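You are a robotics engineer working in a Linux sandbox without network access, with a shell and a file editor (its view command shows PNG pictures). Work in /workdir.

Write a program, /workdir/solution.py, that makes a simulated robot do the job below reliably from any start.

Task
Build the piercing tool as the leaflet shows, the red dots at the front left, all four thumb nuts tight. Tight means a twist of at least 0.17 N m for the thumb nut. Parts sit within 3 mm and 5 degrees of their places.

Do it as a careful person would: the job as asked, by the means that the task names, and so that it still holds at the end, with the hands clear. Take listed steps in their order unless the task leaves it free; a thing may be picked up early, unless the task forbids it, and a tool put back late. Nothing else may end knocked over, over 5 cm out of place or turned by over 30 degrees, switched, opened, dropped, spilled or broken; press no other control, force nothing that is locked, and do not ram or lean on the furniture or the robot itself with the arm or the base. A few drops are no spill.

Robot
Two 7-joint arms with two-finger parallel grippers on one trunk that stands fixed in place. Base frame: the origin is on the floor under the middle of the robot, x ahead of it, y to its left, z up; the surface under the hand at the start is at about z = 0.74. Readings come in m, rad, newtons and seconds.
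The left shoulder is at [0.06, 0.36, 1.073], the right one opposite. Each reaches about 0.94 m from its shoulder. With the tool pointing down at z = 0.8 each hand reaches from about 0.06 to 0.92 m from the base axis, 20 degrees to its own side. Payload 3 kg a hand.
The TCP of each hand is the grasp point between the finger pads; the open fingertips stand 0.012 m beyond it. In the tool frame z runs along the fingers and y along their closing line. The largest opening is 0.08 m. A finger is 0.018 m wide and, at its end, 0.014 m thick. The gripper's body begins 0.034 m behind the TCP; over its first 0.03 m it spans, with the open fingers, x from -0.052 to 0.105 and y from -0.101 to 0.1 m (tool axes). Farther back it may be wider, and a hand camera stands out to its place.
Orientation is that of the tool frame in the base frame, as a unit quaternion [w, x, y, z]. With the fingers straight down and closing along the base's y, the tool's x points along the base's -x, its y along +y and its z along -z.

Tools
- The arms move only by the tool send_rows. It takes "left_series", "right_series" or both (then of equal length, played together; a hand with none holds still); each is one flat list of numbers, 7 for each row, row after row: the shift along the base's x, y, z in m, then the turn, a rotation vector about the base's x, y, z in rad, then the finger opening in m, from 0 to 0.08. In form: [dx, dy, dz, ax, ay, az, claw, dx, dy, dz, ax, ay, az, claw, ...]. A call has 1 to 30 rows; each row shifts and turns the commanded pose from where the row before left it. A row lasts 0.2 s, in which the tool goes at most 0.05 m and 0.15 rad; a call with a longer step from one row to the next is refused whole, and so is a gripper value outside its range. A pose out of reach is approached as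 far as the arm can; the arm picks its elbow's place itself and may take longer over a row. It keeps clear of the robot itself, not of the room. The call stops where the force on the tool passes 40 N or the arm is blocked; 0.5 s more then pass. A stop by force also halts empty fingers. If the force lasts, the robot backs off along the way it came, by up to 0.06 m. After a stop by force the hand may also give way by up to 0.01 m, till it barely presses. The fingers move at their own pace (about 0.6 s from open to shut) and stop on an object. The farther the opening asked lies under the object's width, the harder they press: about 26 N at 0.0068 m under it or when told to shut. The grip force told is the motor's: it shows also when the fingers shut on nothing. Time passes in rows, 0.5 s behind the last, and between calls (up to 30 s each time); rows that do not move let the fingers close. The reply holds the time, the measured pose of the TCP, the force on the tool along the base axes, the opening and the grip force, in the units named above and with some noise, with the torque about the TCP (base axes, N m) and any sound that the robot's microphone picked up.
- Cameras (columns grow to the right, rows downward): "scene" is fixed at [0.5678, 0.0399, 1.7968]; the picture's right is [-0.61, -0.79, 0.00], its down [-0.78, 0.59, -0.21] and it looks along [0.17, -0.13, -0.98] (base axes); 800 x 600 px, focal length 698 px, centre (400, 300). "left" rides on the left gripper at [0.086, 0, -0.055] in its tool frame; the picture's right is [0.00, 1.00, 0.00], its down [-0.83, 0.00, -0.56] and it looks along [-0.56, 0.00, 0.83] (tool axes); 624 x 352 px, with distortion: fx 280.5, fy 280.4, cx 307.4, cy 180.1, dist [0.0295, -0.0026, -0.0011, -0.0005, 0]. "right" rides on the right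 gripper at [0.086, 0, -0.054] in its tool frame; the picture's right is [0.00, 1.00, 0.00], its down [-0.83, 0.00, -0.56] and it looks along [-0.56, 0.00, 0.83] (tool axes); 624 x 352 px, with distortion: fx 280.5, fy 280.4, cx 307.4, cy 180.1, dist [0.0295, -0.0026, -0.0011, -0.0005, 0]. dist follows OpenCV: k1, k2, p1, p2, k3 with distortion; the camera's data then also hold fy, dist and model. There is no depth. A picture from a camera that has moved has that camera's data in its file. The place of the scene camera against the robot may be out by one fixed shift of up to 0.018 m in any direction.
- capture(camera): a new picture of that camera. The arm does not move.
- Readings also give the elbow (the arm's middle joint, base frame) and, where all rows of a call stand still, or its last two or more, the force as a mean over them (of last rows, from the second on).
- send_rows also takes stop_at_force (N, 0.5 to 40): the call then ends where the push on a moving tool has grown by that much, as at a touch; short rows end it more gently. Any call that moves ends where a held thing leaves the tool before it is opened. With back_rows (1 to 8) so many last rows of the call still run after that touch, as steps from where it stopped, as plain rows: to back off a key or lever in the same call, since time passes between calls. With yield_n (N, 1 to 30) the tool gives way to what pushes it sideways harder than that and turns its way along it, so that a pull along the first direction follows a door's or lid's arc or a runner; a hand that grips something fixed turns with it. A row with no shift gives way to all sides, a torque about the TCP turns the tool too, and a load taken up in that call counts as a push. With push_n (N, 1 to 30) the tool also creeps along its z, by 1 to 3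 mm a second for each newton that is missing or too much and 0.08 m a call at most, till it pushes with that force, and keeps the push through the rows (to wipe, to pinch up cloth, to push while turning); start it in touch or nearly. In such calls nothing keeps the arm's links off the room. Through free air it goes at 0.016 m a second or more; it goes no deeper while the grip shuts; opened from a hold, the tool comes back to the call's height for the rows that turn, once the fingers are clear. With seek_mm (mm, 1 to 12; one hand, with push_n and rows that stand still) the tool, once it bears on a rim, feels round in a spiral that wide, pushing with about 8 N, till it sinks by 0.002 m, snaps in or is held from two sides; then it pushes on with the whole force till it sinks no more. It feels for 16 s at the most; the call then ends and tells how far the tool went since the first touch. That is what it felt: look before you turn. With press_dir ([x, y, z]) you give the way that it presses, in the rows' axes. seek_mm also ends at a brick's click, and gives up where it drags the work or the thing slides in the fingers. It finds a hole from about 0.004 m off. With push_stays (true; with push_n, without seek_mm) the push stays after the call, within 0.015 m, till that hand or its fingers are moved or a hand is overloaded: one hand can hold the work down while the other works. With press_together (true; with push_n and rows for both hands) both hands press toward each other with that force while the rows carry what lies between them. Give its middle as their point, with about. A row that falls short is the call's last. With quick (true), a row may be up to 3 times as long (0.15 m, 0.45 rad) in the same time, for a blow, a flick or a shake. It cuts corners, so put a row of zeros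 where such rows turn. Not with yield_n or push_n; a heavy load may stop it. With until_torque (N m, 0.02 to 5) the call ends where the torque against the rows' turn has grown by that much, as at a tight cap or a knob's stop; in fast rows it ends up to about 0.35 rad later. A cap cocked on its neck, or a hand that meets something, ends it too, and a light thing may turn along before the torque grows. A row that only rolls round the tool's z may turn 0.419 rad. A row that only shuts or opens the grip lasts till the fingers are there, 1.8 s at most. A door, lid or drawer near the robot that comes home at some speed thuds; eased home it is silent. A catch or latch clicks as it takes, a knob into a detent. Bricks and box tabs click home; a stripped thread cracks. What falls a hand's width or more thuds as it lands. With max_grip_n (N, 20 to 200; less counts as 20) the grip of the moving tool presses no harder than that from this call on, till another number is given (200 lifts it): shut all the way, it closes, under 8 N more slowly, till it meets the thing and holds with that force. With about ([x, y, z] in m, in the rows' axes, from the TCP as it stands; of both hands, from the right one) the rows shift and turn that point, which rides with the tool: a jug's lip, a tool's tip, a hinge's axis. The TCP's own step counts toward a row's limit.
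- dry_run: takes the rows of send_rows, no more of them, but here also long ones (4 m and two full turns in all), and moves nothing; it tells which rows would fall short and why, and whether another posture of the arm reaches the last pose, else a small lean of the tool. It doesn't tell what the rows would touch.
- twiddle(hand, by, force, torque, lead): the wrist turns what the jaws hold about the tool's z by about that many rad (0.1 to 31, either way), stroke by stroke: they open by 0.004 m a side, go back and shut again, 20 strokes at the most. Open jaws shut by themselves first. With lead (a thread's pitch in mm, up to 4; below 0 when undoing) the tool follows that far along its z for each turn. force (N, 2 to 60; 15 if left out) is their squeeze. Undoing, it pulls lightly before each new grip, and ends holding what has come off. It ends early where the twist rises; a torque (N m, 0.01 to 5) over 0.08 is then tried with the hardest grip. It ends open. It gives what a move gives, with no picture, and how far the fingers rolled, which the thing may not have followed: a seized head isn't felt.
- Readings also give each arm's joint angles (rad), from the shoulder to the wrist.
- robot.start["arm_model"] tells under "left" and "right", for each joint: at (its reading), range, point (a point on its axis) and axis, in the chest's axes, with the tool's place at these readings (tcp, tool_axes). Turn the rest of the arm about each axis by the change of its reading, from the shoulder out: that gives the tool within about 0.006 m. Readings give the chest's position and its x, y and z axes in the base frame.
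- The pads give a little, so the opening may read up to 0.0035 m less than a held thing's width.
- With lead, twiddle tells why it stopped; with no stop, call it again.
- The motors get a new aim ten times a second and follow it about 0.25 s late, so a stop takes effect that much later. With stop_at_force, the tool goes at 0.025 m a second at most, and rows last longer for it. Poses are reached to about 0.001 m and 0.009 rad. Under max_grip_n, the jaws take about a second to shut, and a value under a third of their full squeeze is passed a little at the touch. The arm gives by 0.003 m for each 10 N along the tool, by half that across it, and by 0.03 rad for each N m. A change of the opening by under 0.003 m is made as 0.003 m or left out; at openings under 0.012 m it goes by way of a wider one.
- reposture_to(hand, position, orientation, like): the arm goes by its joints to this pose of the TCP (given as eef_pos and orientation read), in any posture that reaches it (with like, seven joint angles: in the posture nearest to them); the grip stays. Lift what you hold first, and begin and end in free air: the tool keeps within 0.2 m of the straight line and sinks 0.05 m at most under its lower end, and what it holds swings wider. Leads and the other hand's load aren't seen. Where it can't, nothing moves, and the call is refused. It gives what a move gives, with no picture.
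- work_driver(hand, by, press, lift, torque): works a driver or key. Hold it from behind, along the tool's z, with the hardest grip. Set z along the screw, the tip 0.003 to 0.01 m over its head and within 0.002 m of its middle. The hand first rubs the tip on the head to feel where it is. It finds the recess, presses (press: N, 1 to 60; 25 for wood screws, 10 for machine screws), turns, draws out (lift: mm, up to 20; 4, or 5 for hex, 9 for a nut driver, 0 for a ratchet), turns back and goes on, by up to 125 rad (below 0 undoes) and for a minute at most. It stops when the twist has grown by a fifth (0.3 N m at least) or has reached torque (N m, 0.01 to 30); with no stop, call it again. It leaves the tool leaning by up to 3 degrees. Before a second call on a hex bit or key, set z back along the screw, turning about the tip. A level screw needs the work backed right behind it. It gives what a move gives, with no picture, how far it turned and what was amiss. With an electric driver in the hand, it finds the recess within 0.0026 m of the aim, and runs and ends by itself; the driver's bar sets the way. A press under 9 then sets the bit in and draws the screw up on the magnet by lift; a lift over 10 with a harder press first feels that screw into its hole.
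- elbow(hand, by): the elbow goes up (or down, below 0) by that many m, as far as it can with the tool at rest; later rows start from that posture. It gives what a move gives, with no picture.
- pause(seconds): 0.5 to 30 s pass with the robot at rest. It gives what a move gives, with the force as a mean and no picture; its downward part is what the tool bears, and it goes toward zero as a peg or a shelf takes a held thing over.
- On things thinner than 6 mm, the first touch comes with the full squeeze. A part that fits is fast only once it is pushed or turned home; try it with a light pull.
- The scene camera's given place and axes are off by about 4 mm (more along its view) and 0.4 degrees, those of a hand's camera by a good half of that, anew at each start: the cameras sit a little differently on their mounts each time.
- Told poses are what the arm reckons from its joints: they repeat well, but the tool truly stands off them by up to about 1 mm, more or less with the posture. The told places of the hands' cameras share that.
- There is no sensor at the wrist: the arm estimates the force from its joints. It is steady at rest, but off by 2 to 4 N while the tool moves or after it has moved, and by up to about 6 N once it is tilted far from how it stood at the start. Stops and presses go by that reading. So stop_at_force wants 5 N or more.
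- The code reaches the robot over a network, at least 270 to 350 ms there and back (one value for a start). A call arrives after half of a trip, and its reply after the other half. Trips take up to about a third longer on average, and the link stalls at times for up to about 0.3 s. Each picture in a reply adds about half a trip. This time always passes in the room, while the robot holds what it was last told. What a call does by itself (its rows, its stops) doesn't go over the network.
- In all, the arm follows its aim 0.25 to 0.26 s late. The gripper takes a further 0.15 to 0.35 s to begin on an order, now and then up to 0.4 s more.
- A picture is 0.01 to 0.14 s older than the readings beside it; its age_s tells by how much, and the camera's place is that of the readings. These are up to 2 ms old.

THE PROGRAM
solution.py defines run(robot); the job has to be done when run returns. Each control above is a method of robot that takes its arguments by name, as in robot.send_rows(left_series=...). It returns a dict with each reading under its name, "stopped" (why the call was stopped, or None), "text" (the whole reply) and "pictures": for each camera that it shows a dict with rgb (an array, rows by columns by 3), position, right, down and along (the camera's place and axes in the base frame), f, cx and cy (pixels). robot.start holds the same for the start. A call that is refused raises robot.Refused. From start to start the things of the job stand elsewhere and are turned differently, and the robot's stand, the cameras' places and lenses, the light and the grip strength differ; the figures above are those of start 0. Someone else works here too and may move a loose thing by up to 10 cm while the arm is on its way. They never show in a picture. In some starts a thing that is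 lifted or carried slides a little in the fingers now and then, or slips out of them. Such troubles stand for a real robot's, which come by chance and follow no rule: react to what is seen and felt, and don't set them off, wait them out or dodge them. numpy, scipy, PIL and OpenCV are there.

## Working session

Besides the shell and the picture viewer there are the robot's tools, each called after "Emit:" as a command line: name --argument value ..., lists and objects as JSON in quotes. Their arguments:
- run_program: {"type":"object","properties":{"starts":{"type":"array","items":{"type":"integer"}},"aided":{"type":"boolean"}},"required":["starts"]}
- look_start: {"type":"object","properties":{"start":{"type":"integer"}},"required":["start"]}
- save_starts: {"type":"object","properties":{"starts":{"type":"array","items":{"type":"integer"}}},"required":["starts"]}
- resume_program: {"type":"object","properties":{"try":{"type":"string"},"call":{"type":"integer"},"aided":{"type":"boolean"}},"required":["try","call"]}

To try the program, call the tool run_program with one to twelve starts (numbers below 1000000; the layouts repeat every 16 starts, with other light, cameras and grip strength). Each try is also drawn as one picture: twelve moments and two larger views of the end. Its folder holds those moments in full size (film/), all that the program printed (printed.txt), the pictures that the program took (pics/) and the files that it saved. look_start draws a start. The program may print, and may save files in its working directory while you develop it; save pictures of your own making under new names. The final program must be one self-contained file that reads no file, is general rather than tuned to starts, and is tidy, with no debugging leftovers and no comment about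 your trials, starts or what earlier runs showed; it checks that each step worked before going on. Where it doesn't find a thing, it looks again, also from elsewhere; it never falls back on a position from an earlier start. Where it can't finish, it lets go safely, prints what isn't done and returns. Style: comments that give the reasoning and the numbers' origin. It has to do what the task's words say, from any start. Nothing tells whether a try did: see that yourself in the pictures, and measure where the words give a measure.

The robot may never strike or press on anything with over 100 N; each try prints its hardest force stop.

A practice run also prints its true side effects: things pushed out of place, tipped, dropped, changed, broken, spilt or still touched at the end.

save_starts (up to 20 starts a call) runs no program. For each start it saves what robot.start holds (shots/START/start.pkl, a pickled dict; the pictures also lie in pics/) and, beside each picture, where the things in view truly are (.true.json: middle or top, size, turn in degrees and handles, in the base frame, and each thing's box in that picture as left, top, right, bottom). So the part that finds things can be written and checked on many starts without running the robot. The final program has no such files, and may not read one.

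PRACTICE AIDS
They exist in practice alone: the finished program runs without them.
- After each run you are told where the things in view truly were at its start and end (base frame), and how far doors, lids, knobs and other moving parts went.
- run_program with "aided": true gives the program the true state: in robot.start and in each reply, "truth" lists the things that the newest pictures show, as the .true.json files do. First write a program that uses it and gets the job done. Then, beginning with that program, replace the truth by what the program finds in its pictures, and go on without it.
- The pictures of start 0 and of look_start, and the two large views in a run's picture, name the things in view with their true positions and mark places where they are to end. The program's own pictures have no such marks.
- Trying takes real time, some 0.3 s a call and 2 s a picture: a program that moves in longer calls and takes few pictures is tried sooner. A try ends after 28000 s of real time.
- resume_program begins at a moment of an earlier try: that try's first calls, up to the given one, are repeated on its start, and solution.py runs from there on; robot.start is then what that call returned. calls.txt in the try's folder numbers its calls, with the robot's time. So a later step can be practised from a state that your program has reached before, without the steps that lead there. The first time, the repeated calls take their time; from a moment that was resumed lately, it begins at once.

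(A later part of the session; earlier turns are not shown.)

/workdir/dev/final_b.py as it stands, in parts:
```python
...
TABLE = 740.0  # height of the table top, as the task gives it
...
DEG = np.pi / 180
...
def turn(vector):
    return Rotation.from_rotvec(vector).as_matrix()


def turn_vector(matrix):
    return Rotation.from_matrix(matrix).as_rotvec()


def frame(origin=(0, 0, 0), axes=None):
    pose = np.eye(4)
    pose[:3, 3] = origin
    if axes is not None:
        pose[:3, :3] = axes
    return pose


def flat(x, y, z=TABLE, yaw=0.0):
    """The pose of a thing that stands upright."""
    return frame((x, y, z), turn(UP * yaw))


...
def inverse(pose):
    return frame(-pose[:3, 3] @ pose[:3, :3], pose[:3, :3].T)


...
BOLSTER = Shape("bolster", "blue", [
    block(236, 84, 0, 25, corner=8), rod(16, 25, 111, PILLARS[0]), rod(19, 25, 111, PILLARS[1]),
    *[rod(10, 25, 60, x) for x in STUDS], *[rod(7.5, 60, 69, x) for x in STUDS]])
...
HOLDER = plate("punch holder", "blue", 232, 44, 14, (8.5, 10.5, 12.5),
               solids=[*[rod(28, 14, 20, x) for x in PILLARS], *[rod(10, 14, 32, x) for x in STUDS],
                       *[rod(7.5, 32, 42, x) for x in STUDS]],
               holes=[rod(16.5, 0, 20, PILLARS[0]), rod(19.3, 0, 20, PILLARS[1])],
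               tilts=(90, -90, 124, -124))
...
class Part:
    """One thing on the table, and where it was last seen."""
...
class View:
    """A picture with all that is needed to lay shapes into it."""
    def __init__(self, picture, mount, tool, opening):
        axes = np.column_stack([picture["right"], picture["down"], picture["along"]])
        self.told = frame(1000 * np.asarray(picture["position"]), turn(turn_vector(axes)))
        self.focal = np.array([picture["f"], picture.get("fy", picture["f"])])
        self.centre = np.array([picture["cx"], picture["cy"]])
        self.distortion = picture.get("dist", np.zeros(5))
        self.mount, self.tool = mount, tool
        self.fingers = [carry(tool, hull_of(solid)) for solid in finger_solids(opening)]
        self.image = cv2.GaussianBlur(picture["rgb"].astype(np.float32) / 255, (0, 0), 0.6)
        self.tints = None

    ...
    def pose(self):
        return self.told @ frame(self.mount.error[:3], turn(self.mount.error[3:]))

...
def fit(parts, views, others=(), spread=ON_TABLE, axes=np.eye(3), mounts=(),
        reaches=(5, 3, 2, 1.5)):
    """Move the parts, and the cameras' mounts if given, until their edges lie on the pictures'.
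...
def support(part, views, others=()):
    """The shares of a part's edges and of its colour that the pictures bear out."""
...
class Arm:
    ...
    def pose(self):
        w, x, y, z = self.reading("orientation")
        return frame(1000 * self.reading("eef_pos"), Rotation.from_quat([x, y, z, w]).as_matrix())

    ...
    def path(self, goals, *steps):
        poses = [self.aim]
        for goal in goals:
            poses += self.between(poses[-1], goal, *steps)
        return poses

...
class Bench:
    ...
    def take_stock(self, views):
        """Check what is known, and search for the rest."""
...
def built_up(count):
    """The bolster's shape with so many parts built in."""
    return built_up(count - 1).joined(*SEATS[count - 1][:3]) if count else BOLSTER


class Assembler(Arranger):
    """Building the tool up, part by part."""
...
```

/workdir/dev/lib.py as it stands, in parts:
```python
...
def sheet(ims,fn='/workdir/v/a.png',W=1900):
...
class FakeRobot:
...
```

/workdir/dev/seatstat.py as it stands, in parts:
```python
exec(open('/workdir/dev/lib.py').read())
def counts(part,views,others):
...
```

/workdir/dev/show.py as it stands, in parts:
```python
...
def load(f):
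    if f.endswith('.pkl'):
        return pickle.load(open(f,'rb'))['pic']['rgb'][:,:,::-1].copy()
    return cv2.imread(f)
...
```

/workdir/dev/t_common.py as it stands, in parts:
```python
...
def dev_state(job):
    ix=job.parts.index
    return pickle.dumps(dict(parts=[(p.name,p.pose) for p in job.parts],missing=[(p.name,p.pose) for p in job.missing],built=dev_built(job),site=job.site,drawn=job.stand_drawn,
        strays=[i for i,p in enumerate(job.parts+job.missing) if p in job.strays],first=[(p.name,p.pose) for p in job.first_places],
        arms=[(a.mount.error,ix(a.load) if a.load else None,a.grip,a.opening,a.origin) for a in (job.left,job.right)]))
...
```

```bash
cd /workdir && cat > dev/piclib.py <<'E'
exec(open('/workdir/dev/lib.py').read())
import json
CAM=frame((86,0,-55),turn(turn_vector(np.column_stack([(0,1,0),(-0.83,0,-0.56),(-0.56,0,0.83)]))))
def pic_list(run):
    return sorted((int(os.path.basename(f).split('_')[0]),os.path.basename(f)[:-5].split('_')[1],f) for f in glob.glob(f'/workdir/runs/{run}/pics/*.json') if 'scene' not in f)
def pic_view(entry,job,opening=80):
    n,side,f=entry; d=json.load(open(f)); d['rgb']=cv2.imread(f[:-5]+'.png')[...,::-1]
    cam=frame(1000*np.array(d['position']),np.column_stack([d['right'],d['down'],d['along']]))
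    v=View(d,getattr(job,side).mount,cam@inverse(CAM),opening); v.n=n; return v
def pic_views(run,lo,hi,job): return [pic_view(e,job) for e in pic_list(run) if lo<=e[0]<=hi]
def pic_index(run):
    out=[];high=[]
    for n,side,f in pic_list(run):
        p=np.round(1000*np.array(json.load(open(f))['position'])).astype(int)
        if p[2]>975: high.append(n); continue
        if high: out.append(f'<{len(high)} high {high[0]}-{high[-1]}>'); high=[]
        out.append(f'{n}{side[0]}:{p[0]},{p[1]},{p[2]}')
    if high: out.append(f'<{len(high)} high {high[0]}-{high[-1]}>')
    return ' '.join(out)
def pic_sheet(run,ns,sc=1):
    L={e[0]:e for e in pic_list(run)}
    ims=[]
    for n in ns:
        im=np.ascontiguousarray(cv2.resize(cv2.imread(L[n][2][:-5]+'.png'),None,fx=sc,fy=sc,interpolation=cv2.INTER_CUBIC)[::-1,::-1])
        cv2.putText(im,str(n),(5,im.shape[0]-8),0,0.7,(0,0,255),2); ims.append(im)
    sheet(ims)
E
python3 -c "
exec(open('dev/piclib.py').read())
print(pic_index('074_start174'))"
```

```text
<21 high 0-58> 62l:634,111,846 72l:592,140,829 80l:592,141,857 85l:853,57,863 <19 high 100-151> 168l:855,56,867 183l:828,77,872 187l:723,103,850 192l:691,-11,850 <19 high 200-250> 257l:696,19,858 266l:846,122,819 273l:847,122,855 280r:601,-115,839 288r:617,-314,821 296r:617,-314,853 300r:822,-18,940 309r:801,40,940 314l:648,-9,924 323l:621,51,924 328r:746,-201,923 336r:712,-210,923 341l:908,20,923 349l:880,29,924 355r:824,-426,839 364r:770,-423,821 371r:770,-424,851 376r:949,-245,879 390r:894,-253,885 395r:832,-332,860 404r:706,-96,909 410r:707,-98,879 415l:647,181,845 425l:673,78,864 433l:674,78,866 438l:618,-4,900 461l:828,248,817 471l:768,154,869 478l:760,75,856 482l:854,162,836 487l:830,221,836 491l:771,246,858 495l:711,222,878 499l:686,163,838 503l:710,103,863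 507l:729,235,847 518l:675,55,865 526l:676,56,867 550l:556,115,845 558l:691,30,863 568l:691,30,865 572l:621,-55,905 576l:653,-119,875 581l:649,10,875 <19 high 589-636> 642l:706,32,898 <190 high 653-1176> 1183l:677,29,898 1192l:853,161,820 1198l:852,231,819 1205l:854,233,856 1209l:759,304,854 1213l:687,209,855 <19 high 1220-1269> 1274l:651,205,825 1283l:749,220,871 1290l:712,146,857 1295l:837,227,836 1299l:812,285,837 1303l:754,310,837 1308l:693,287,847 1312l:668,228,837 1316l:691,168,837 1320l:750,142,837 1324l:738,310,845 1333l:676,27,863 1340l:676,27,864 1362l:542,58,838 1370l:673,105,887 1377l:673,106,870 1381l:589,187,839 1386l:520,90,877 1397l:663,-152,888 1403l:663,-152,871 1408r:768,-416,851 1416r:706,-105,899 1422r:707,-104,894 1426r:570,-202,841 1436r:774,-21,889 1444r:772,-23,903 1474r:773,-21,901 1478r:541,-111,840 1486r:778,-126,889 1497r:777,-127,903 1526r:778,-125,901 1530l:652,242,882 1540l:670,149,973 1548l:671,150,902 1552l:578,216,899 <1 high 1561-1561> 1569l:759,-171,921 1575r:677,-517,838 1584r:677,-470,822 1591r:678,-470,854 1595r:844,-510,839 1603r:651,-114,930 <266 high 1619-2370>
```

```bash
cd /workdir && python3 -c "
exec(open('dev/piclib.py').read())
L=[e[0] for e in pic_list('074_start174')]
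i=L.index(1619)
pic_sheet('074_start174',[550,558,568,572,576,581,642,1183,1192,1198,1205,1603,L[i],L[i+1],L[i+12]])"
```

```text
(no output)
```

View /workdir/v/a.png

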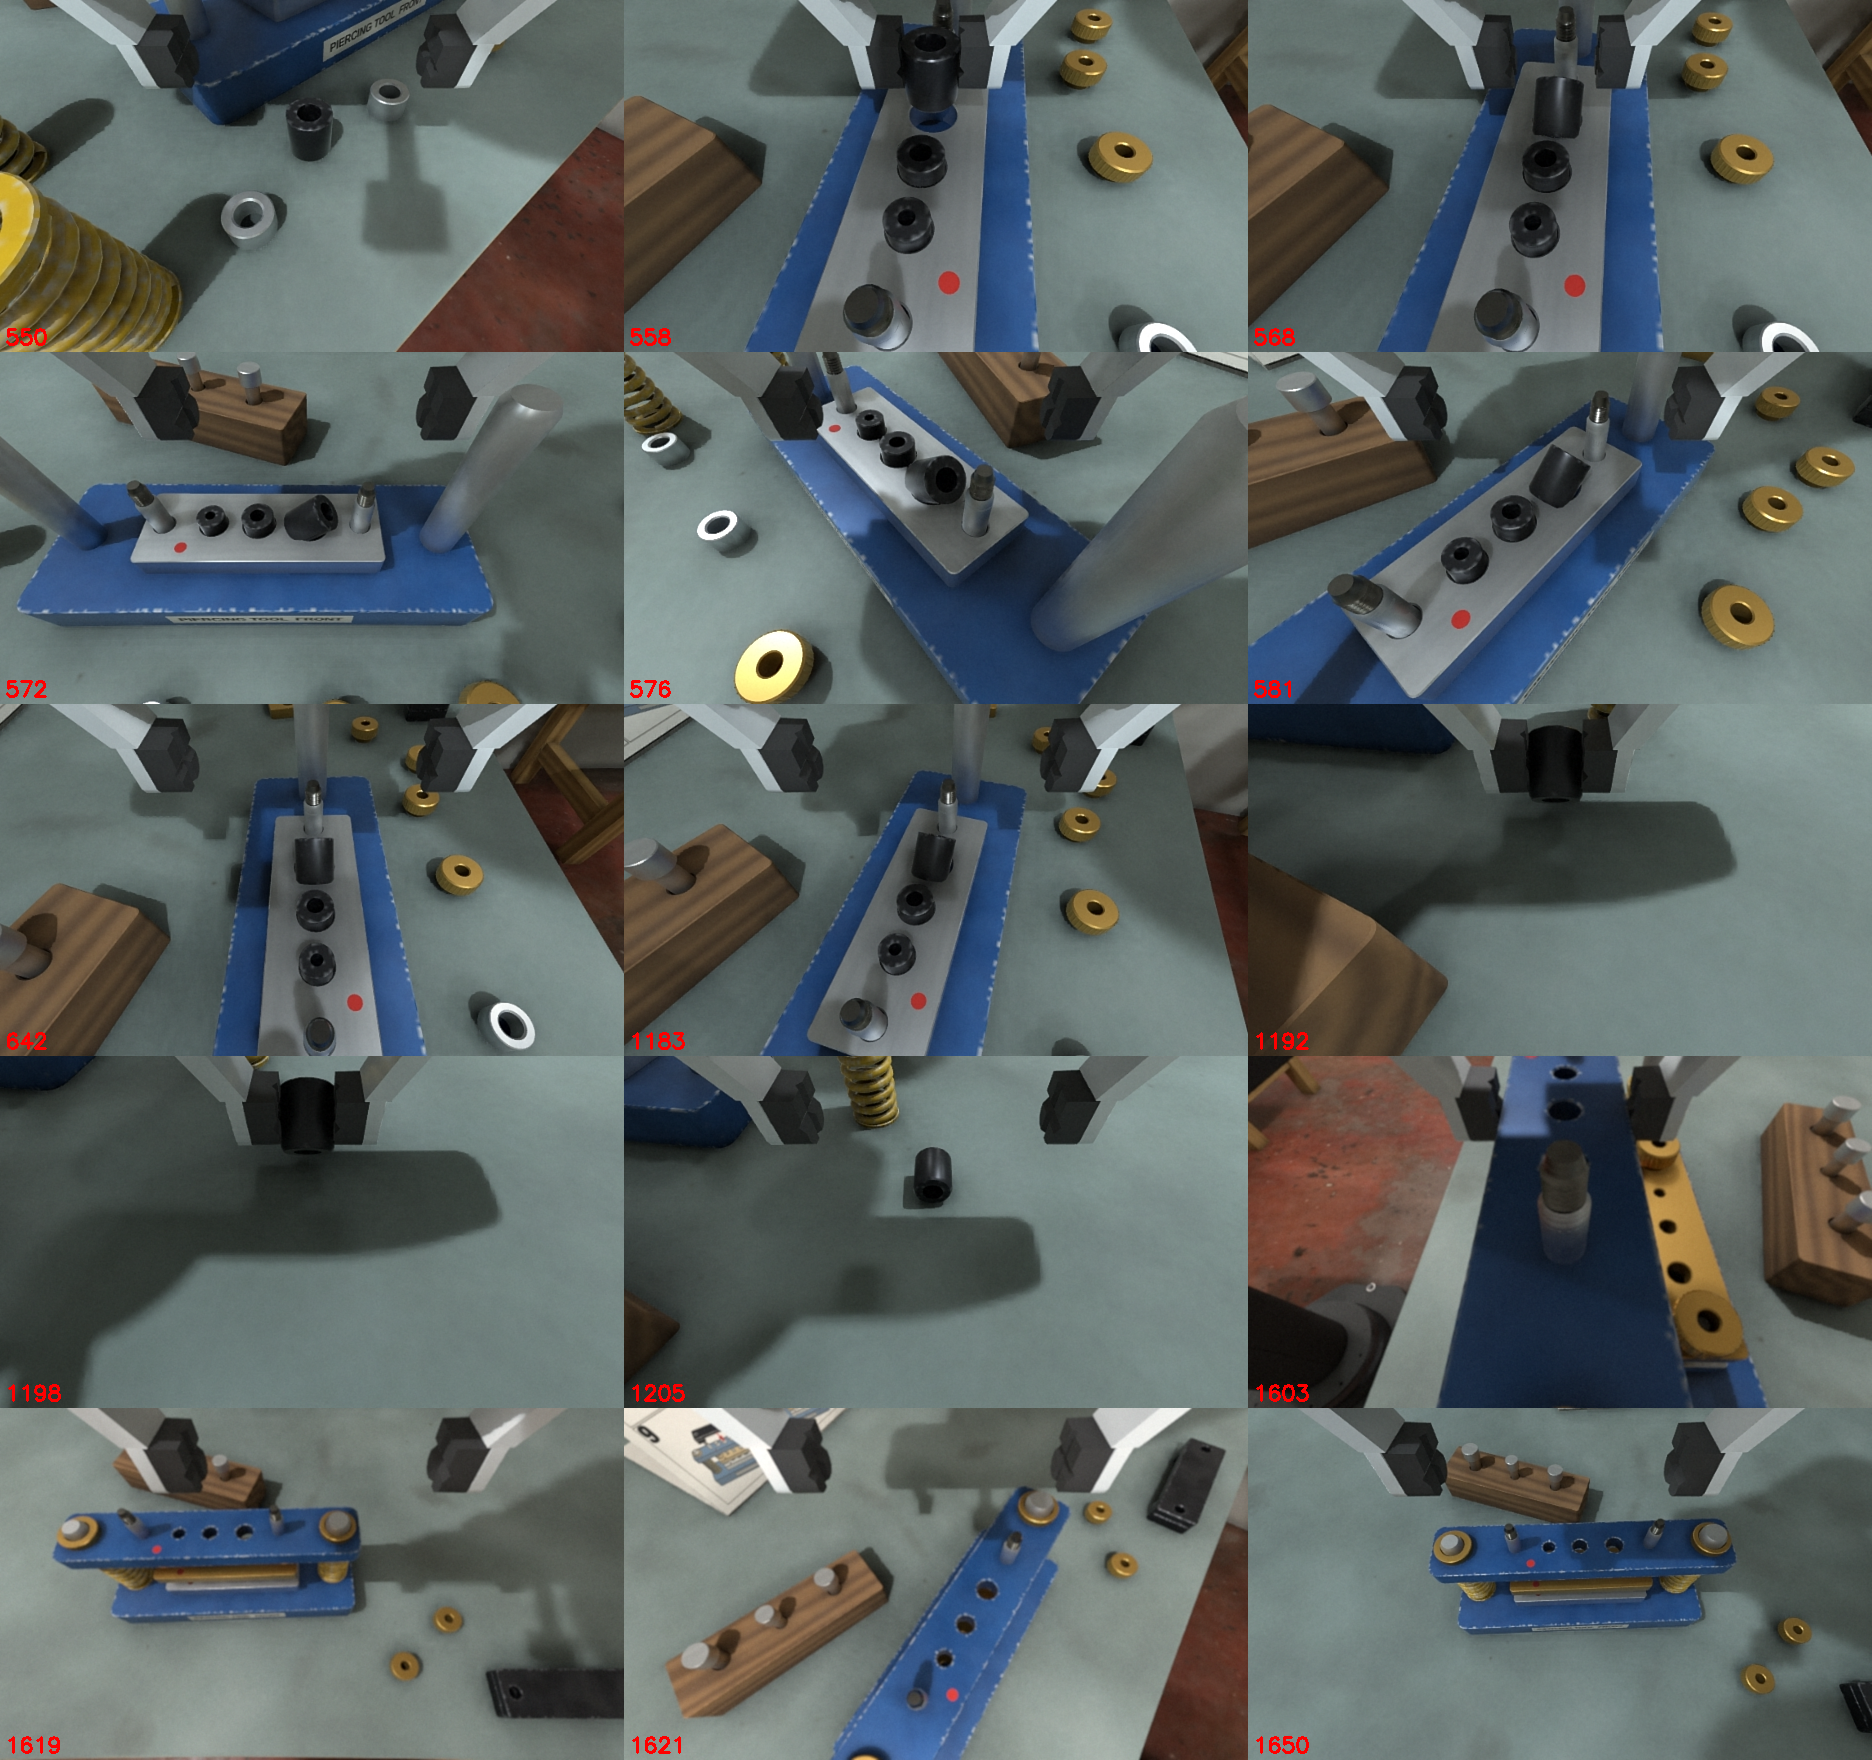

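```bash
cd /workdir && export OMP_NUM_THREADS=1; cat > /tmp/a.py <<'E'
exec(open('/workdir/dev/piclib.py').read())
run='074_start174'
job=Assembler(FakeRobot())
vs=pic_views(run,1,58,job); t=time.time(); job.take_stock(vs); print(len(vs),[p.name for p in job.missing],time.time()-t)
job.first_places=[Part(p.shape,p.pose) for p in job.parts]
pickle.dump(dev_state(job),open('/tmp/s174.pkl','wb'))
vs=pic_views(run,1619,1668,job); print(len(vs))
for k in (11,12):
    b=Part(built_up(k),flat(704,-28,TABLE,-88*DEG)); fit([b],vs); print(k,support(b,vs),b.pose[:3,3])
b=Part(built_up(11),b.pose); h=Part(HOLDER,b.pose@flat(0,0,86)); print('under holder',support(b,vs,[h]),support(h,vs,[b]))
b=Part(BOLSTER,b.pose); print('bare',support(b,vs))
for dx,dy,a in [(3,0,0),(6,0,0),(10,0,0),(20,0,0),(0,3,0),(0,6,0),(0,10,0),(0,20,0),(30,30,10)]:
    m=Part(built_up(12),b.pose@flat(dx,dy,0,a*DEG)); print(dx,dy,a,np.round(support(m,vs),2))
E
python3 /tmp/a.py
```

```text
19 [] 24.4013409614563
19
11 (np.float64(0.43524916414583636), np.float64(0.6936370777690495)) [703.66 -27.02 740.  ]
12 (np.float64(0.7012116566918346), np.float64(0.6918238993710691)) [703.62 -27.   740.  ]
under holder (np.float64(0.7021696252465479), np.float64(0.5938748335552596)) (np.float64(0.7211743414437963), np.float64(0.8466819221967964))
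bare (np.float64(0.44953150562689), np.float64(0.6598689002184996))
3 0 0 [0.48 0.69]
6 0 0 [0.46 0.67]
10 0 0 [0.42 0.67]
20 0 0 [0.39 0.67]
0 3 0 [0.28 0.68]
0 6 0 [0.27 0.67]
0 10 0 [0.23 0.65]
0 20 0 [0.18 0.56]
30 30 10 [0.14 0.52]
```

```bash
cd /workdir && cat src/65_righting.py
```

```text
# ---------------------------------------------------------------- setting fallen parts up

class Way(NamedTuple):
    """A way to take a fallen part and put it down. The poses refer to the part's bed."""
    taking: np.ndarray  # of the tool
    placing: np.ndarray  # of the tool
    place: np.ndarray  # of the part
    span: float  # between the pads


def headroom(tool):
    """How far the hand is above z = 0, where its roughly known body counts 2 mm less."""
    fingertips = carry(tool, [(-9, 0, 12), (9, 0, 12)])
    return min(fingertips[:, 2].min(), carry(tool, HAND_CORNERS)[:, 2].min() - 2)


def ways_up(shape, tilt):
    """Ways, best first, to turn a lying part up by swinging the hand about its closing line.

    Close to the table the hand has only some 80 degrees of swing. So a squat part may be let go
    askew, by up to 0.4 of the angle at which it would tip over. An upturned one takes two swings.
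    """
    lying, goal = shape.resting(tilt, 0), 0
    tipping = np.arctan2(2 * shape.solids[-1, 3], shape.height)
    if tilt > 135 * DEG:
        goal, tipping = 90 * DEG, 25 * DEG  # for a nut on its rim, which is 10 mm wide
    places = [(share, shape.resting(goal + share * tipping, 0))
              for share in ([0] if shape in PUNCHES else [0, 0.2, 0.4])]
    axis = carry(lying, np.outer(np.arange(2 * shape.solids[0, 2] - shape.top, shape.top), UP))
    ways = []
    for yaw, lean in itertools.product((0, np.pi), np.arange(12, 55, 4) * DEG):
        options = []
        for x, z in itertools.product(range(-8, 34, 2), (1.5, 3, 6, 10)):
            taking = grip_axes_over(np.array([x, 0, z]), yaw, lean * np.cos(yaw))
            # So many mm of the body's axis lie between the pads.
            pinched = (abs(carry(inverse(taking), axis) - 3 * UP) < 9).all(1).sum()
            for share, place in places if pinched > 4 else ():
                placing = place @ inverse(lying) @ taking
                if (room := min(headroom(taking), headroom(placing))) > 1.2:
                    steepest = max(lean, np.arccos(-placing[2, 2]))
                    merit = min(pinched, 10) / 2 + min(room, 4) - 4 * share - 6 * steepest
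                    options.append((merit, Way(taking, placing, place, shape.width)))
        ways += sorted(options, key=first, reverse=True)[:1]
    return [way for _, way in sorted(ways, key=first, reverse=True)]


def ways_aside(shape, tilt):
    """Ways to move a lying part as it lies: gripped across, or by its ends beside an obstacle."""
    lying, ways = shape.resting(tilt, 0), []
    body = carry(lying, shape.solids[0, :3])
    holds = [(yaw, (body[0], 0)) for yaw in (0, 180)]
    if abs(np.cos(tilt)) < 0.2:
        holds += [(yaw, (0, y)) for y in (0, -5, 5) for yaw in (90, -90)]
    for lean, (yaw, point) in itertools.product((0, 15, 28, -15), holds):
        tool = grip_axes_over(np.append(point, max(2, body[2] - 7)), yaw * DEG, lean * DEG)
        ways.append(Way(tool, tool, lying, Part(shape, lying).span(tool)))
    return ways


def plate_ways(shape, lying, place):
    """Ways, best first, to take a plate from one pose to another with the same sides along y."""
    plate, ways = Part(shape, lying), []
    for yaw, lean in itertools.product((0, np.pi), np.arange(-55, 56, 5) * DEG):
        options = []
        # The depths suit a plate that lies flat, stands on edge or stands on end.
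        for x, depth in itertools.product((0, -6, 6, -12, 12), (6.5, 8.5, 12, 17, 33, 65, 72)):
            taking = grip_axes_over(plate.crown + (x, 0, -depth), yaw, lean)
            placing = place @ inverse(lying) @ taking
            off_middle = norm(carry(taking, 3 * UP) - plate.middle)
            steepest = max(abs(lean), np.arccos(-placing[2, 2].clip(-1)))
            if off_middle < 20 and steepest < 56 * DEG:
                to_plate = distance_to(PALM, carry(inverse(taking), plate.skin)).min() - 2
                if (room := min(headroom(taking), headroom(placing), to_plate)) > 1.2:
                    merit = min(room, 4) / 4 + min(to_plate, 5) / 2 - off_middle / 3 - 6 * steepest
                    options.append((merit, Way(taking, placing, place, plate.span(taking))))
        ways += sorted(options, key=first, reverse=True)[:1]
    return [way for _, way in sorted(ways, key=first, reverse=True)]


def beds_under(part):
    """The beds from which a part may be taken, best first."""
    if part.shape.round:
        # An upturned part has no front, and either end of a spacer or spring will do for its top.
        two_ended = part.shape in (SPACER, SPRING)
        spins = ALL_ROUND[::3] if part.upturned else (0, np.pi) if two_ended else (0,)
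        return [part.bed @ flat(0, 0, 0, spin) for spin in spins]
    # A plate's bed leans with it, but sideways only as far as the wide palm can follow.
    level = Part(part.shape, squared(part.pose, part.middle, UP))
    lean, ahead = turn_vector(part.pose[:3, :3] @ level.pose[:3, :3].T), level.bed[:3, 0]
    rolls = dict.fromkeys(np.clip(lean @ ahead, -most * DEG, most * DEG) for most in (20, 10, 0))
    return [pivoted(level.bed, part.middle, lean + (roll - lean @ ahead) * ahead) for roll in rolls]


class Righter(Handler):
    """A round part that slips out of the fingers mostly falls over, and a plate now and then."""

    def takings(self, part, pose, ways):
        """(arm, way, bed) for each of the ways that is open while a part is at a pose."""
        there = Part(part.shape, pose)
        for arm, way, bed in itertools.product(self.arms_for(part), ways, beds_under(there)):
            tool = bed @ way.taking
            if self.fits(arm, part, tool, there.breadth(tool)) and arm.can_work_at(tool):
                yield arm, way, bed

    def new_beds(self, part, arm, keep_off):
        """Free beds. A round part's lie across the arm: the wrist bends most freely sideways."""
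        spots = self.free_spots(part, arm, keep_off)
        for spot in itertools.islice(spots, 40 if part.shape.round else 150):
            bearing = heading(spot[:3, 3] - arm.shoulder)
            if part.shape.round:
                for angle in (105, -105, 80, -80, 130, -130, 55, -55, 155, -155):
                    yield flat(*spot[:3, 3], bearing + angle * DEG)
            else:
                yield from (spot, spot @ flat(0, 0, 0, np.pi))

    def allows(self, part, ways):
        """A test of whether one of the best ways is open while a part is at a pose."""
        return lambda pose: any(self.takings(part, pose, ways[:3]))

    def move_fallen(self, part, ways, beds_for, goes_on=None):
        """Take a fallen part in one of the ways to one of an arm's beds, from where the work
        goes on; False if no hand can."""
        def suits(bed):
            return self.fits(arm, part, bed @ way.placing, way.span) and (
                not goes_on or goes_on(bed @ way.place))

        for arm, way, old in self.takings(part, part.pose, ways):
            for new in itertools.islice(filter(suits, beds_for(arm)), 6):
                if arm.can_work_at(old @ way.taking, new @ way.placing):
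                    if part.shape.round:
                        part.pose = old @ part.shape.resting(part.tilt, 0)
                    self.take(arm, part, old @ way.taking)
                    self.put_down(arm, new @ way.place, new @ way.placing)
                    self.park(arm)
                    return True
        return False

    def set_up(self, part, keep_off):
        """Turn a fallen part up, or else lay it where there is room for that."""
        def in_stand(_):
            return [home @ flat(0, 0, 0, spin)
                    for home in self.homes(part) for spin in ALL_ROUND[::2]]

        def on_table(arm):
            return self.new_beds(part, arm, keep_off)

        if not part.shape.round:
            return self.set_plate_up(part, on_table)
        up = ways_up(part.shape, part.tilt)
        plans = [(up, on_table),
                 (ways_aside(part.shape, part.tilt), on_table, self.allows(part, up))]
        if part.upturned:
            plans.insert(0, (up, on_table, self.allows(part, ways_up(part.shape, 90 * DEG))))
        elif self.homes(part):
            plans.insert(0, (up, in_stand))
        return any(self.move_fallen(part, *plan) for plan in plans)

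    def set_plate_up(self, plate, beds_for):
        """One on edge is tipped over. An upturned one is swung onto its end, and then down."""
        shape = plate.shape
        level = Part(shape, squared(plate.pose, plate.middle, UP))
        lying = inverse(level.bed) @ level.pose
        # Tipped off its edge, it is to end up in the middle of the bed.
        aside = shifted(lying, (0, lying[1, 2] * (shape.width + shape.top) / 2, 0))
        shifts = plate_ways(shape, lying, aside)
        plans = [(shifts, beds_for, lambda pose: not level.tumbled or self.tipping(plate, pose))]
        if level.upturned or level.on_end:
            quarter = turn((0, -90 * DEG, 0))
            standing = lying if level.on_end else shape.laid(quarter @ lying[:3, :3], 0)
            down = plate_ways(shape, standing, shape.laid(quarter @ standing[:3, :3], 0))
            swings = down if level.on_end else [
                way for axes in (quarter, quarter.T)
                for way in plate_ways(shape, lying, shape.laid(axes @ lying[:3, :3], 0))]
            plans = [(swings, beds_for), (shifts, beds_for, self.allows(plate, swings))]
            if level.upturned:
                plans.insert(0, (swings, beds_for, self.allows(plate, down)))
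        if not (self.tip_flat(plate) or any(self.move_fallen(plate, *plan) for plan in plans)):
            return False
        if not plate.tumbled:
            self.note_lost(plate)  # a new search makes sure of its top and of its left end
            self.survey()
        return True

    def tipping(self, plate, pose):
        """(arm, tool poses, pose after the fall) for pushing a plate that is at a pose off its
        long edge onto its underside, or None if that cannot be done there."""
        face, crown = pose[:3, 2], Part(plate.shape, pose).crown
        foot = pose[:3, 3] - UP * plate.shape.width / 2
        fallen = Part(plate.shape, pivoted(pose, foot, swing(face, UP)))
        room = floor_plan([part for part in self.parts if part is not plate])(fallen.skin).min()
        if abs(pose[2, 1]) < 0.998 or room < 15 or fallen.skin[:, 0].min() < 565:
            return None
        for arm, tilt, yaw in itertools.product(self.arms_for(plate), (0, 15), ALL_ROUND[::9]):
            tool = grip_axes_over(crown + 30 * face - 9 * UP, heading(face) + yaw, tilt * DEG)
            # The pushed face rises as the plate tips, and the fingers rise with it.
            way = [shifted(tool, rise * UP - by * face) for by, rise in ((0, 0), (12, 0), (55, 4))]
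            if all(self.fits(arm, plate, step, span=0) for step in way):
                return arm, np.array(way), fallen.pose
        return None

    def tip_flat(self, plate):
        """Push a plate over; False if that cannot be done where it stands."""
        if not (tipping := self.tipping(plate, plate.pose)):
            return False
        (arm, way, fallen), before = tipping, plate.pose
        self.inspect(arm, plate, way[0], 50, roughly=True)
        change = plate.pose @ inverse(before)
        self.travel(arm, change @ way[0], opening=0)
        arm.move(*change @ way[1:], step=2, stop_at_force=15)
        arm.rise(25)
        plate.pose = change @ fallen
        return True

    def check_ends(self, button):
        """See which way up a button stands; False if it cannot be seen from enough sides."""
        arm = min(self.arms_for(button), key=lambda arm: arm.distance(button))
        tool = grip_axes_over(button.middle, -np.pi, 0)
        views = list(self.close_views(arm, button.middle, tool, 20, range(45, 360, 45)))
        if len(views) < 3:
            return False
        if not self.relocate(button, views, roughly=True):
            raise Setback(f"the {button.name} does not show where it should be")
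        upturned = chamfer_is_up(button, views, [p for p in self.parts if p is not button])
        button.settle(np.pi * upturned, button.bed[2, 3])
        if not upturned:
            self.strays.remove(button)
        return True
```

```bash
cd /workdir && cat src/70_arranging.py
```

```text
# ---------------------------------------------------------------- bringing things within reach

def pillar_feet(pose):
    return carry(pose, [(x, 0, 0) for x in PILLARS])


def ghosts(shape, poses):
    return [Part(shape, pose) for pose in poses]


def slide(pose, by):
    """The poses that a thing passes when it is pulled straight along the table."""
    return [shifted(pose, by * share) for share in np.linspace(0, 1, int(norm(by) / 10) + 2)]


def trail(pose, pillar, by):
    """The poses that the bolster passes when one pillar is pulled. Friction makes it swing
    about a point 165 mm from that pillar (as measured), and that point trails behind."""
    x = PILLARS[pillar]
    foot, pivot = carry(pose, [(x, 0, 0), (x - 165 * np.sign(x), 0, 0)])
    poses = []
    for at in np.linspace(foot, foot + by, 10):
        outward = unit(at - pivot)
        pivot = at - 165 * outward
        poses.append(flat(*at - abs(x) * outward, heading(x * outward)))
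    return poses


def walk(pose, site):
    """The poses that the bolster passes when its pillars are pulled to a site by turns."""
    poses = [pose]
    for pillar in (0, 1, 0):
        poses += trail(poses[-1], pillar, (pillar_feet(site) - pillar_feet(poses[-1]))[pillar])
    return poses


def touching(point, yaw, tilt, x=9, y=0):
    """The tool pose that sets a spot of the shut fingertips, by default their edge, on a point."""
    return frame(point, tool_axes(yaw, tilt)) @ frame((x, y, -12))


class Arranger(Righter):
    """The bolster starts beyond the left hand's reach, and the die plate and the punches beyond
    the reach of an upright hand. They are drawn nearer, after their way has been cleared."""

    def __init__(self, robot):
        super().__init__(robot)
        self.site = None
        self.stand_drawn = False
        self.stuck = set()  # what no hand could get at in the present step

    def movable(self):
        return [part for part in self.parts
                if part is not self.bolster and part.shape not in (STAND, *PUNCHES)]

    def in_the_way(self, area, parts):
        distance = floor_plan(area)
        return [part for part in parts if distance(part.skin[::3]).min() < self.ROOM]

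    def set_aside(self, part, keep_off, suits=None):
        """Move a part to a free spot that suits; False if no hand can."""
        if part.tumbled:
            return self.set_up(part, keep_off)
        spots = itertools.islice(self.free_spots(part, self.arms_for(part)[0], keep_off), 100)
        for spot in itertools.islice(filter(suits, spots) if suits else spots, 12):
            for arm in self.arms_for(part):
                if plan := self.plan(arm, part, part.pose, spot):
                    self.take(arm, part, plan[1])
                    self.put_down(arm, spot, plan[2])
                    return True
        return False

    def make_room(self, part, keep_off):
        """Move a part's nearest neighbour well away; a tall one hinders from farther off."""
        def gap(other, pose):
            return to_part(carry(pose, other.shape.skin)).min() - 1.5 * other.shape.height

        to_part = floor_plan([part])
        for other in sorted(self.movable(), key=lambda other: to_part(other.skin).min()):
            if other is not part and gap(other, other.pose) < self.ROOM and self.set_aside(
                    other, keep_off, lambda spot: gap(other, spot) > self.ROOM + 3):
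                return True
        return False

    def free(self, part, keep_off=(), suits=None):
        """Get a part to a free spot, or else do something that helps towards that."""
        if self.set_aside(part, keep_off, suits):
            return
        cornered = self.in_the_way([self.bolster, *self.loose(STAND)], [part])
        far = not (cornered or part.shape.round) and self.right.distance(part) > 785
        if not ((far and self.bring_plate(part))
                or (not cornered and self.make_room(part, keep_off))
                or self.rake(part) or self.make_room(part, keep_off)):
            self.misgrips.clear()
            self.stuck.add(part)
            raise Setback(f"no hand can get at the {part.name}")

    def clear(self, area, parts):
        """Take parts off an area. One that is stuck stays: what corners it is about to move."""
        for _ in self.parts:
            blocking = self.in_the_way(area, [part for part in parts if part not in self.stuck])
            if not blocking:
                return
            self.free(max(blocking, key=lambda part: part.shape.height), area)
        raise Setback("the way cannot be cleared")

    def stand_pull(self):
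        """How far to draw the stand: till its punches are 850 mm from the shoulder, which takes
        a tilt of 20 degrees, but well short of the 5 cm that it may end out of place."""
        farthest = max(map(self.left.distance, self.loose(*PUNCHES)), default=0)
        if self.stand_drawn or farthest < 864:
            return np.zeros(3)
        way = (self.left.shoulder - self.needed(STAND)[0].middle) * (1, 1, 0)
        return unit(way) * min(farthest - 850, 38)

    def stand_way(self):
        return ghosts(STAND, slide(self.needed(STAND)[0].pose, self.stand_pull()))

    def handy(self, site, spare):
        """Whether both hands, held upright, get over both studs with so many mm to spare."""
        return all(arm.spare_reach(frame(stud, tool_axes(0))) > spare
                   for stud in carry(site, [(x, 0, 50) for x in STUDS])
                   for arm in (self.left, self.right))

    def choose_site(self):
        """A place for the bolster where both hands get over both studs, with little in the way."""
        pose, to_stand, options = self.bolster.pose, floor_plan(self.stand_way()), []
        for x, y in itertools.product(range(660, 741, 10), range(-40, 41, 10)):
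            site = flat(x, y, TABLE, -np.pi / 2)
            if self.handy(site, 18):
                blocking = self.in_the_way(ghosts(BOLSTER, walk(pose, site)), self.movable())
                crowding = max(0, 45 - to_stand(Part(BOLSTER, site).skin).min())
                cost = sum(1 if part.shape.round else 3 for part in blocking) + crowding / 10
                options.append((cost + norm(site[:3, 3] - pose[:3, 3]) / 200, site))
        return min(options, key=first)[1]

    def pillar_hold(self, point, by):
        """An arm and a pose for gripping a pillar so that a pad, not friction, pushes it."""
        options = []
        for arm, tilt, side, askew in itertools.product(
                (self.right, self.left), (0, 10, 20, 28, 35), (-90, 90), range(-45, 46, 15)):
            tool = grip_axes_over(point, heading(by) + (side + askew) * DEG, tilt * DEG)
            spare = min(arm.spare_reach(shifted(tool, step)) for step in (0, by, 50 * UP))
            if spare > 7:
                # A nearly stretched arm is stiff, so its force comes with a jolt, and one that
                # pushes outward also bears down on the pillar.
                outward = max(0, unit(by) @ along(heading(point - arm.shoulder)))
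                cost = tilt / 20 + (askew / 20) ** 2 + max(0, 50 - spare) / 20 + 4 * outward ** 2
                options.append((cost + (norm(arm.aim[:3, 3] - point) > 300) / 2, arm, tool))
        for _, arm, tool in sorted(options, key=first):
            if all(self.clearance(arm, shifted(tool, share * by), 36, ignore) > 3
                   for share, ignore in [(0, []), (0.5, [self.bolster]), (1, [self.bolster])]):
                return arm, tool
        raise Setback("no hand can grip the bolster's pillar")

    def pull_pillar(self, pillar, by):
        bolster = self.bolster
        foot = pillar_feet(bolster.pose)[pillar]
        # With the fingertips 72 mm up the palm clears the pillar, and the bolster does not tip.
        arm, tool = self.pillar_hold(foot + 72 * UP, by)
        self.travel(arm, shifted(tool, 45 * UP), opening=80)
        self.check(arm, bolster)
        tool = shifted(tool, pillar_feet(bolster.pose)[pillar] - foot)
        if arm.move(tool, step=5, opening=36, stop_at_force=10):
            raise Setback("the fingers met something on the way to the pillar")
        arm.set_fingers(0)
        # The arm gives 0.55 mm for each newton; it takes 20 N to draw the bolster lengthwise
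        # and 13 N to swing one end round.
        lengthwise = abs(unit(by) @ bolster.pose[:3, 0])
        give = 0.55 * (13 + 7 * lengthwise)
        arm.move(shifted(tool, by + give * unit(by)), step=3)
        moved = (arm.pose[:3, 3] - tool[:3, 3]) * (1, 1, 0)
        arm.move(shifted(tool, moved), step=5)  # slacken, so that the hand does not spring on
        arm.set_fingers(36)
        arm.rise(45, step=10)
        arm.set_fingers(80)
        bolster.pose = trail(bolster.pose, pillar, moved)[-1]
        self.check(arm, bolster, roughly=True)

    def bring_bolster(self):
        if self.site is None:
            self.site = self.choose_site()
            self.reserved = [Part(BOLSTER, self.site), *self.stand_way()]
        self.clear(ghosts(BOLSTER, walk(self.bolster.pose, self.site)), self.movable())
        for _ in range(10):
            misses = pillar_feet(self.site) - pillar_feet(self.bolster.pose)
            if norm(misses).max() < (21 if self.handy(self.bolster.pose, 14) else 8):
                return
            pillar = 0 if norm(misses[0]) > min(12, norm(misses[1])) else 1
            self.pull_pillar(pillar, misses[pillar] / np.ceil(norm(misses[pillar]) / 70))
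        raise Setback("the bolster does not get to its site")

    def bring_stand(self):
        """Draw the stand by its middle punch, which does not turn it."""
        arm, stand, by = self.left, self.needed(STAND)[0], self.stand_pull()
        if not by.any():
            return
        self.clear(self.stand_way(), self.movable())
        punch = min(self.loose(*PUNCHES), key=lambda part: norm(part.middle - stand.middle))
        # At the very end of the reach, only the pads' front corners take the punch.
        holds = (self.best_hold(arm, punch, shifted(punch.pose, short * (unit(by) - UP)),
                                tilt * DEG, 0, ALL_ROUND)[1]
                 for tilt, short in ((20, 0), (28, 0), (35, 0), (42, 0), (42, 4), (42, 8)))
        tool = next((tool for tool in holds if tool is not None), None)
        if tool is None:
            self.misgrips.clear()
            raise Setback("the punch stand is out of reach")
        self.grasp(arm, punch, tool)
        self.stand_drawn = True
        arm.move(shifted(arm.aim, by), step=3)
        arm.set_fingers(punch.shape.width + SLACK)
        arm.rise(30)
        arm.set_fingers(80)
        before, stand.pose = stand.pose, shifted(stand.pose, by)
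        self.check(arm, stand, roughly=True)
        for punch in self.loose(*PUNCHES):
            punch.pose = stand.pose @ inverse(before) @ punch.pose

    def bring_plate(self, plate):
        """Draw a plate nearer that is too far off to be gripped; False if the hand cannot."""
        arm, options = self.right, []
        out = (plate.middle - arm.shoulder) * (1, 1, 0)
        others = [part for part in self.parts if part is not plate]
        for bearing in np.arange(-6, 7) * DEG:
            by = 772 * along(heading(out) + bearing) - out
            blocking = self.in_the_way(ghosts(plate.shape, slide(plate.pose, by)), others)
            fixed = sum(part not in self.movable() for part in blocking)
            options.append((100 * fixed + len(blocking) + norm(by) / 60, by))
        by = min(options, key=first)[1]
        self.clear(ghosts(plate.shape, slide(plate.pose, by)),
                   [part for part in self.movable() if arm.distance(part) < arm.distance(plate)])
        options = []
        for x, y, tilt, askew in itertools.product(
                range(-54, 55, 18), (0, -15, 15), (10, 20, 28, 35, 42), range(-30, 31, 10)):
            offset = plate.bed[:3, :2] @ (x, y * (not plate.tumbled))
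            tool = touching(plate.crown + offset, heading(out) + np.pi + askew * DEG, tilt * DEG)
            # A pull that misses the plate's middle swings it round.
            lever = norm(np.cross(offset, unit(by)))
            options.append((lever / 4 + norm(offset) / 10 + (tilt + abs(askew)) / 20, tool))
        for _, tool in sorted(options, key=first):
            if self.can_drag(arm, plate, tool, by):
                self.drag(arm, plate, tool, by)
                return True
        return False

    def can_take(self, part, pose):
        if part.shape.round and part.tumbled:
            return any(self.takings(part, pose, ways_aside(part.shape, part.tilt)))
        return any(self.plan(arm, part, pose, pose) for arm in self.arms_for(part))

    def open_pulls(self, part):
        """Two lists of pulls that are open to a part: the best ones after which it can be taken,
        and the best of all."""
        others, skin = [other for other in self.parts if other is not part], part.skin
        flanks, to_others = skin[skin[:, 2] > skin[:, 2].min() + 2], floor_plan(others)
        options = []
        for angle in ALL_ROUND[::2]:
            for by in np.outer((30, 60, 100, 150, 200), along(angle)):
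                end, steps = part.middle + by, np.linspace(by / 5, by, 5)
                if end[0] < min(575, part.middle[0]) or any(
                        other.gap_to(flanks + step) < -1 for other in others for step in steps):
                    break
                # Towards free space, but not towards the table's edge or out of reach.
                cost = (norm(by) / 4 - min(to_others(end), part.shape.width / 2 + 25)
                        + 3 * max(0, 590 - end[0]) + norm(end - self.bolster.middle) / 20)
                options.append((cost, by))
        pulls = [by for _, by in sorted(options, key=first)]
        freeing = (by for by in pulls if self.can_take(part, shifted(part.pose, by)))
        return list(itertools.islice(freeing, 12)), pulls[:12]

    def rake(self, part):
        """Draw a part out of a corner that is too tight for gripping it; False if no hand can."""
        def spots(by):
            """Pressed near its rear rim, a standing part does not tip. A lying punch can also
            be pressed on its shank."""
            inner = part.shape.width / 2 - 3
            if part.shape.round and np.sin(part.tilt) < 0.1:
                return [part.crown - share * inner * unit(by) for share in (1, 0.5)]
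            return [part.crown] + [part.middle + inner * UP] * (part.shape in PUNCHES)

        @functools.cache
        def touches(tilt, x, yaws, *spot):
            poses = ((arm, touching(spot, yaw * DEG, tilt * DEG, x, y))
                     for y, arm, yaw in itertools.product((0, -9, 9), self.arms_for(part), yaws))
            return [(arm, tool) for arm, tool in poses if self.fits(arm, part, tool, -SLACK)]

        leans = (0, 0), (0, 6), (10, 9), (20, 9), (35, 9), (50, 9)
        rounds = [range(start, 360, 30) for start in (0, 10, 20)]
        for pulls in self.open_pulls(part):
            for lean, yaws, by in itertools.product(leans, rounds, pulls):
                for arm, tool in (one for at in spots(by) for one in touches(*lean, yaws, *at)):
                    if self.can_drag(arm, part, tool, by) and arm.can_work_at(
                            tool, shifted(tool, by)):
                        self.drag(arm, part, tool, by)
                        return True
        return False

    def can_drag(self, arm, part, tool, by):
        return all(self.fits(arm, part, shifted(tool, share * by), span=-SLACK)
                   for share in (0, 1, 0.8, 0.6, 0.4, 0.2))

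    def drag(self, arm, part, tool, by):
        """Press the shut fingertips on a part, which they touch at a pose, and draw it along."""
        before = part.middle
        self.inspect(arm, part, tool, 30, roughly=part.tumbled)
        tool = shifted(tool, part.middle - before)
        arm.set_fingers(0)
        self.misgrips.append(tool)  # unless the arm proves to be free there
        self.travel(arm, shifted(tool, 6 * UP))
        arm.settle(shifted(tool, 5 * UP), within=1)
        arm.move(shifted(tool, -6 * UP), step=1, stop_at_force=6)
        # Each mm beyond the touch makes some 2 N. Pressed on with more than a part's weight, the
        # rubber grips it better than the table does.
        start = shifted(tool, UP * (arm.pose[2, 3] - tool[2, 3] - (2 if part.shape.round else 3.5)))
        arm.move(start)
        arm.move(shifted(start, by), step=3, stop_at_force=20)
        by = (arm.pose - start)[:3, 3] * (1, 1, 0)
        arm.rise(20)
        self.misgrips.pop()
        part.pose = shifted(part.pose, by)
        self.inspect(arm, part, shifted(tool, by), 35, roughly=True)
```

```bash
cd /workdir && cat dev/t_stress.py dev/t_go.py dev/mkstates.py dev/ev.sh dev/tru.py; grep -h -B3 "held thing left" runs/0[5-7]*/trace.txt 2>/dev/null | grep "held thing left" | awk '{print $3,$5,($0 ~ /stop_at_force.: 6/ ? "lower" : ($0 ~ /stop_at_force/ ? "guard" : "free"))}' | awk '{print $3}' | sort | uniq -c; ls runs | grep -cE '^0(5|6|70)'
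```

```text
ATTEMPTS=5; DEV['max']=1900
def stress():
    S=dict(t=None,n=0,rng=None,last=None)
    take=Assembler.take
    def take2(self,arm,part,tool):
        if S['rng'] is None: S['rng']=np.random.default_rng(int(abs(part.middle.sum())*1000)+SEED)
        S['t']=None; take(self,arm,part,tool); r=S['rng']
        if S['n']<6 and S['last'] is not part and r.random()<(PR if part.shape.round else PP):
            S['t']=arm.link.readings['time_s']+r.uniform(0.3,4.3); S['last']=part
    Assembler.take=take2
    send=Arm.send
    def send2(self,rows,**o):
        if S['t'] and self.load and not o:
            k=max(0,int((S['t']-self.link.readings['time_s']-0.6)/0.2))
            if k<len(rows):
                S['t']=None; S['n']+=1; self.opening=self.width+8
                rows=[[*r[:6],r[6] if i<k else self.opening/1000] for i,r in enumerate(rows[:k+3])]
                send(self,rows); self.aim=self.pose; DEV['log']('# DROP',self.load.name); print('DROP',self.load.name,DEV['n'],end=' ')
                raise Setback('dev')
        elif o: S['t']=None
        return send(self,rows,**o)
    Arm.send=send2
    Assembler.tighten=lambda self,seat: None
    import builtins
    def pr(*a,**k):
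        if not str(a[0]).startswith(('in place','setback: dev')) or 'upper right' in a[0]: builtins.print(*a,**k)
    globals()['print']=pr
SEED=1; PR=0.12; PP=0.0
stress()
def run(robot):
    STATE=STATES[min(STATES,key=lambda t:abs(t-robot.start['time_s']))]
    job=Assembler(robot); k=dev_load(job,STATE); job.recover(); job.survey(); job.attempt(job.install, SEATS[k]); job.recover(); print('done',SEATS[k].name)
DEV['max']=600; ATTEMPTS=4
# mkstates.py RUN N RUN N ... : several states, chosen by the robot's time
import sys,pickle,glob,os
out={}
for run,n in zip(sys.argv[1::2],sys.argv[2::2]):
    d=f'/workdir/runs/{run}/'; n=int(n)
    st=open(d+'state_%04d.pkl'%n,'rb').read() if os.path.exists(d+'state_%04d.pkl'%n) else pickle.load(open(d+'look_%04d.pkl'%n,'rb'))['state']
    s=pickle.loads(st)
    if not s.get('first'):
        s['first']=pickle.loads(open(sorted(glob.glob(d+'state_0*.pkl'))[0],'rb').read())['parts']
    t=[float(l.split()[1]) for l in open(d+'trace.txt') if l.startswith('%d '%n)][0]
    call=[l.split()[0] for l in open(d+'calls.txt') if l.split() and l.split()[0].isdigit() and abs(float(l.split()[1])-t)<0.35]
    out[t]=pickle.dumps(s); print(run,n,'t',t,'call',call,'built',s['built'],'missing',[m[0] for m in s['missing']])
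open('/workdir/dev/t_state.py','w').write('STATES='+repr(out)+'\n')
#!/bin/bash
# events of a run
awk '/^[0-9]/{n=$1} /^# (free|rake|drag|set_up|SETBACK|install|move_fallen|check_ends|DROP|put_down|take|  upturned)/{print n,$0}' /workdir/runs/$1/trace.txt | sed "s/ real [0-9]*//; s/[][',#]//g" | awk -v lo=${2:-0} -v hi=${3:-99999} '$1>=lo && $1<=hi' | cut -c1-130
# tru.py RUN pattern lo hi : true place of things in the looks
import sys,glob,pickle,numpy as np
run,pat,lo,hi=sys.argv[1],sys.argv[2],int(sys.argv[3]),int(sys.argv[4]); last=None
for f in sorted(glob.glob(f'/workdir/runs/{run}/look_*.pkl')):
    n=int(f[-8:-4])
    if lo<=n<=hi:
        t=pickle.load(open(f,'rb'))['truth']
        s=[(x['name'],np.round(np.array(x['centre'])*1000).astype(int).tolist(),x.get('yaw'),x.get('tilt')) for x in t or [] if any(p in x['name'] for p in pat.split(','))]
        if s and s!=last: print(n,s); last=s
     55 free
80
```

```bash
cd /workdir && python3 - <<'E'
exec(open('dev/piclib.py').read())
L=[e[0] for e in pic_list('074_start174') if e[0]]
C=[l.split() for l in open('runs/074_start174/calls.txt')]
caps=[i for i,c in enumerate(C) if c[3]=='capture']
print(len(L),len(caps))
for n in (558,1603):
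    i=caps[L.index(n)]; print(n,' '.join(f'{c[0]}:{c[3][:4]}+{float(c[1])-float(b[1]):.1f}' for b,c in zip(C[i-1:i+15],C[i:i+16])))
for n in (581,642,1183): print(n,C[caps[L.index(n)]])
E
n=$(grep -n "install \['punch holder" runs/070_start142/trace.txt | head -1 | cut -d: -f1); tail -n +$n runs/070_start142/trace.txt | grep -v support | awk '/sight_tool/{f=1} f' | head -9 | cut -c1-175
```

```text
652 652
558 508:capt+0.3 509:send+1.3 510:send+1.0 511:send+2.1 512:send+1.2 513:send+1.0 514:send+2.1 515:send+1.8 516:send+1.9 517:send+1.7 518:capt+0.4 519:send+1.7 520:send+3.2 521:send+1.7 522:capt+0.4 523:send+1.3
1603 1531:capt+0.3 1532:send+2.2 1533:send+1.1 1534:send+1.5 1535:send+7.3 1536:send+1.5 1537:send+8.0 1538:send+3.4 1539:send+1.3 1540:send+1.3 1541:send+1.0 1542:send+1.5 1543:send+1.2 1544:send+4.0 1545:send+3.0 1546:capt+0.4
581 ['530', '993.1', 's', 'capture']
642 ['589', '1112.2', 's', 'capture']
1183 ['1117', '2216.6', 's', 'capture']
# sight_tool [''] real 1127
573 1252.8 send_rows r 5 [54.46  0.41 -2.68] 0.0  -> [703.4 -27.6 872.4] F [-0.3, 0.3, -4.9] w 44.0 23.9 J [ 0.2  0.8  0.4  1.4 -0.4  1.  -0.9]  
574 1253.9 send_rows r 1 [ 0.1   0.06 -3.68] 0.0  -> [703.8 -27.7 869.7] F [-0.7, -1.4, -6.2] w 44.0 24.4 J [ 0.2  0.8  0.4  1.4 -0.4  1.  -0.9]  
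575 1258.2 send_rows r 16 [  0.   0. -32.] 0.0 {'stop_at_force': 6} -> [703.3 -28.1 840.3] F [0.4, 0.3, -3.1] w 44.0 23.9 J [ 0.2  0.9  0.4  1.4 -0.4  0.9 -0.9] stopped in row
576 1259.9 send_rows r 1 [0. 0. 0.] 54.0  -> [703.5 -27.3 840.8] F [0.1, 0.2, 0.0] w 54.1 0.1 J [ 0.2  0.9  0.4  1.4 -0.4  0.9 -0.9]  
577 1261.6 send_rows r 4 [ 0.  0. 25.] 54.0  -> [703.6 -28.1 865.3] F [0.0, -0.2, -1.0] w 54.1 0.0 J [ 0.2  0.8  0.4  1.4 -0.4  1.  -0.9]  
578 1261.6 capture r 1 [0. 0. 0.] 0.0  -> [703.6 -28.1 865.3] F [0.0, -0.2, -1.0] w 54.1 0.0 J [ 0.2  0.8  0.4  1.4 -0.4  1.  -0.9]  
# shows_on ['punch holder', '', ''] real 1149
#   seen True
```

```bash
cd /workdir && cat > solution.py <<'E'
def run(robot):
    print(robot.start["text"][:1500])
    robot.capture(camera="right")
    robot.capture(camera="left")
E
```

```text
(no output)
```

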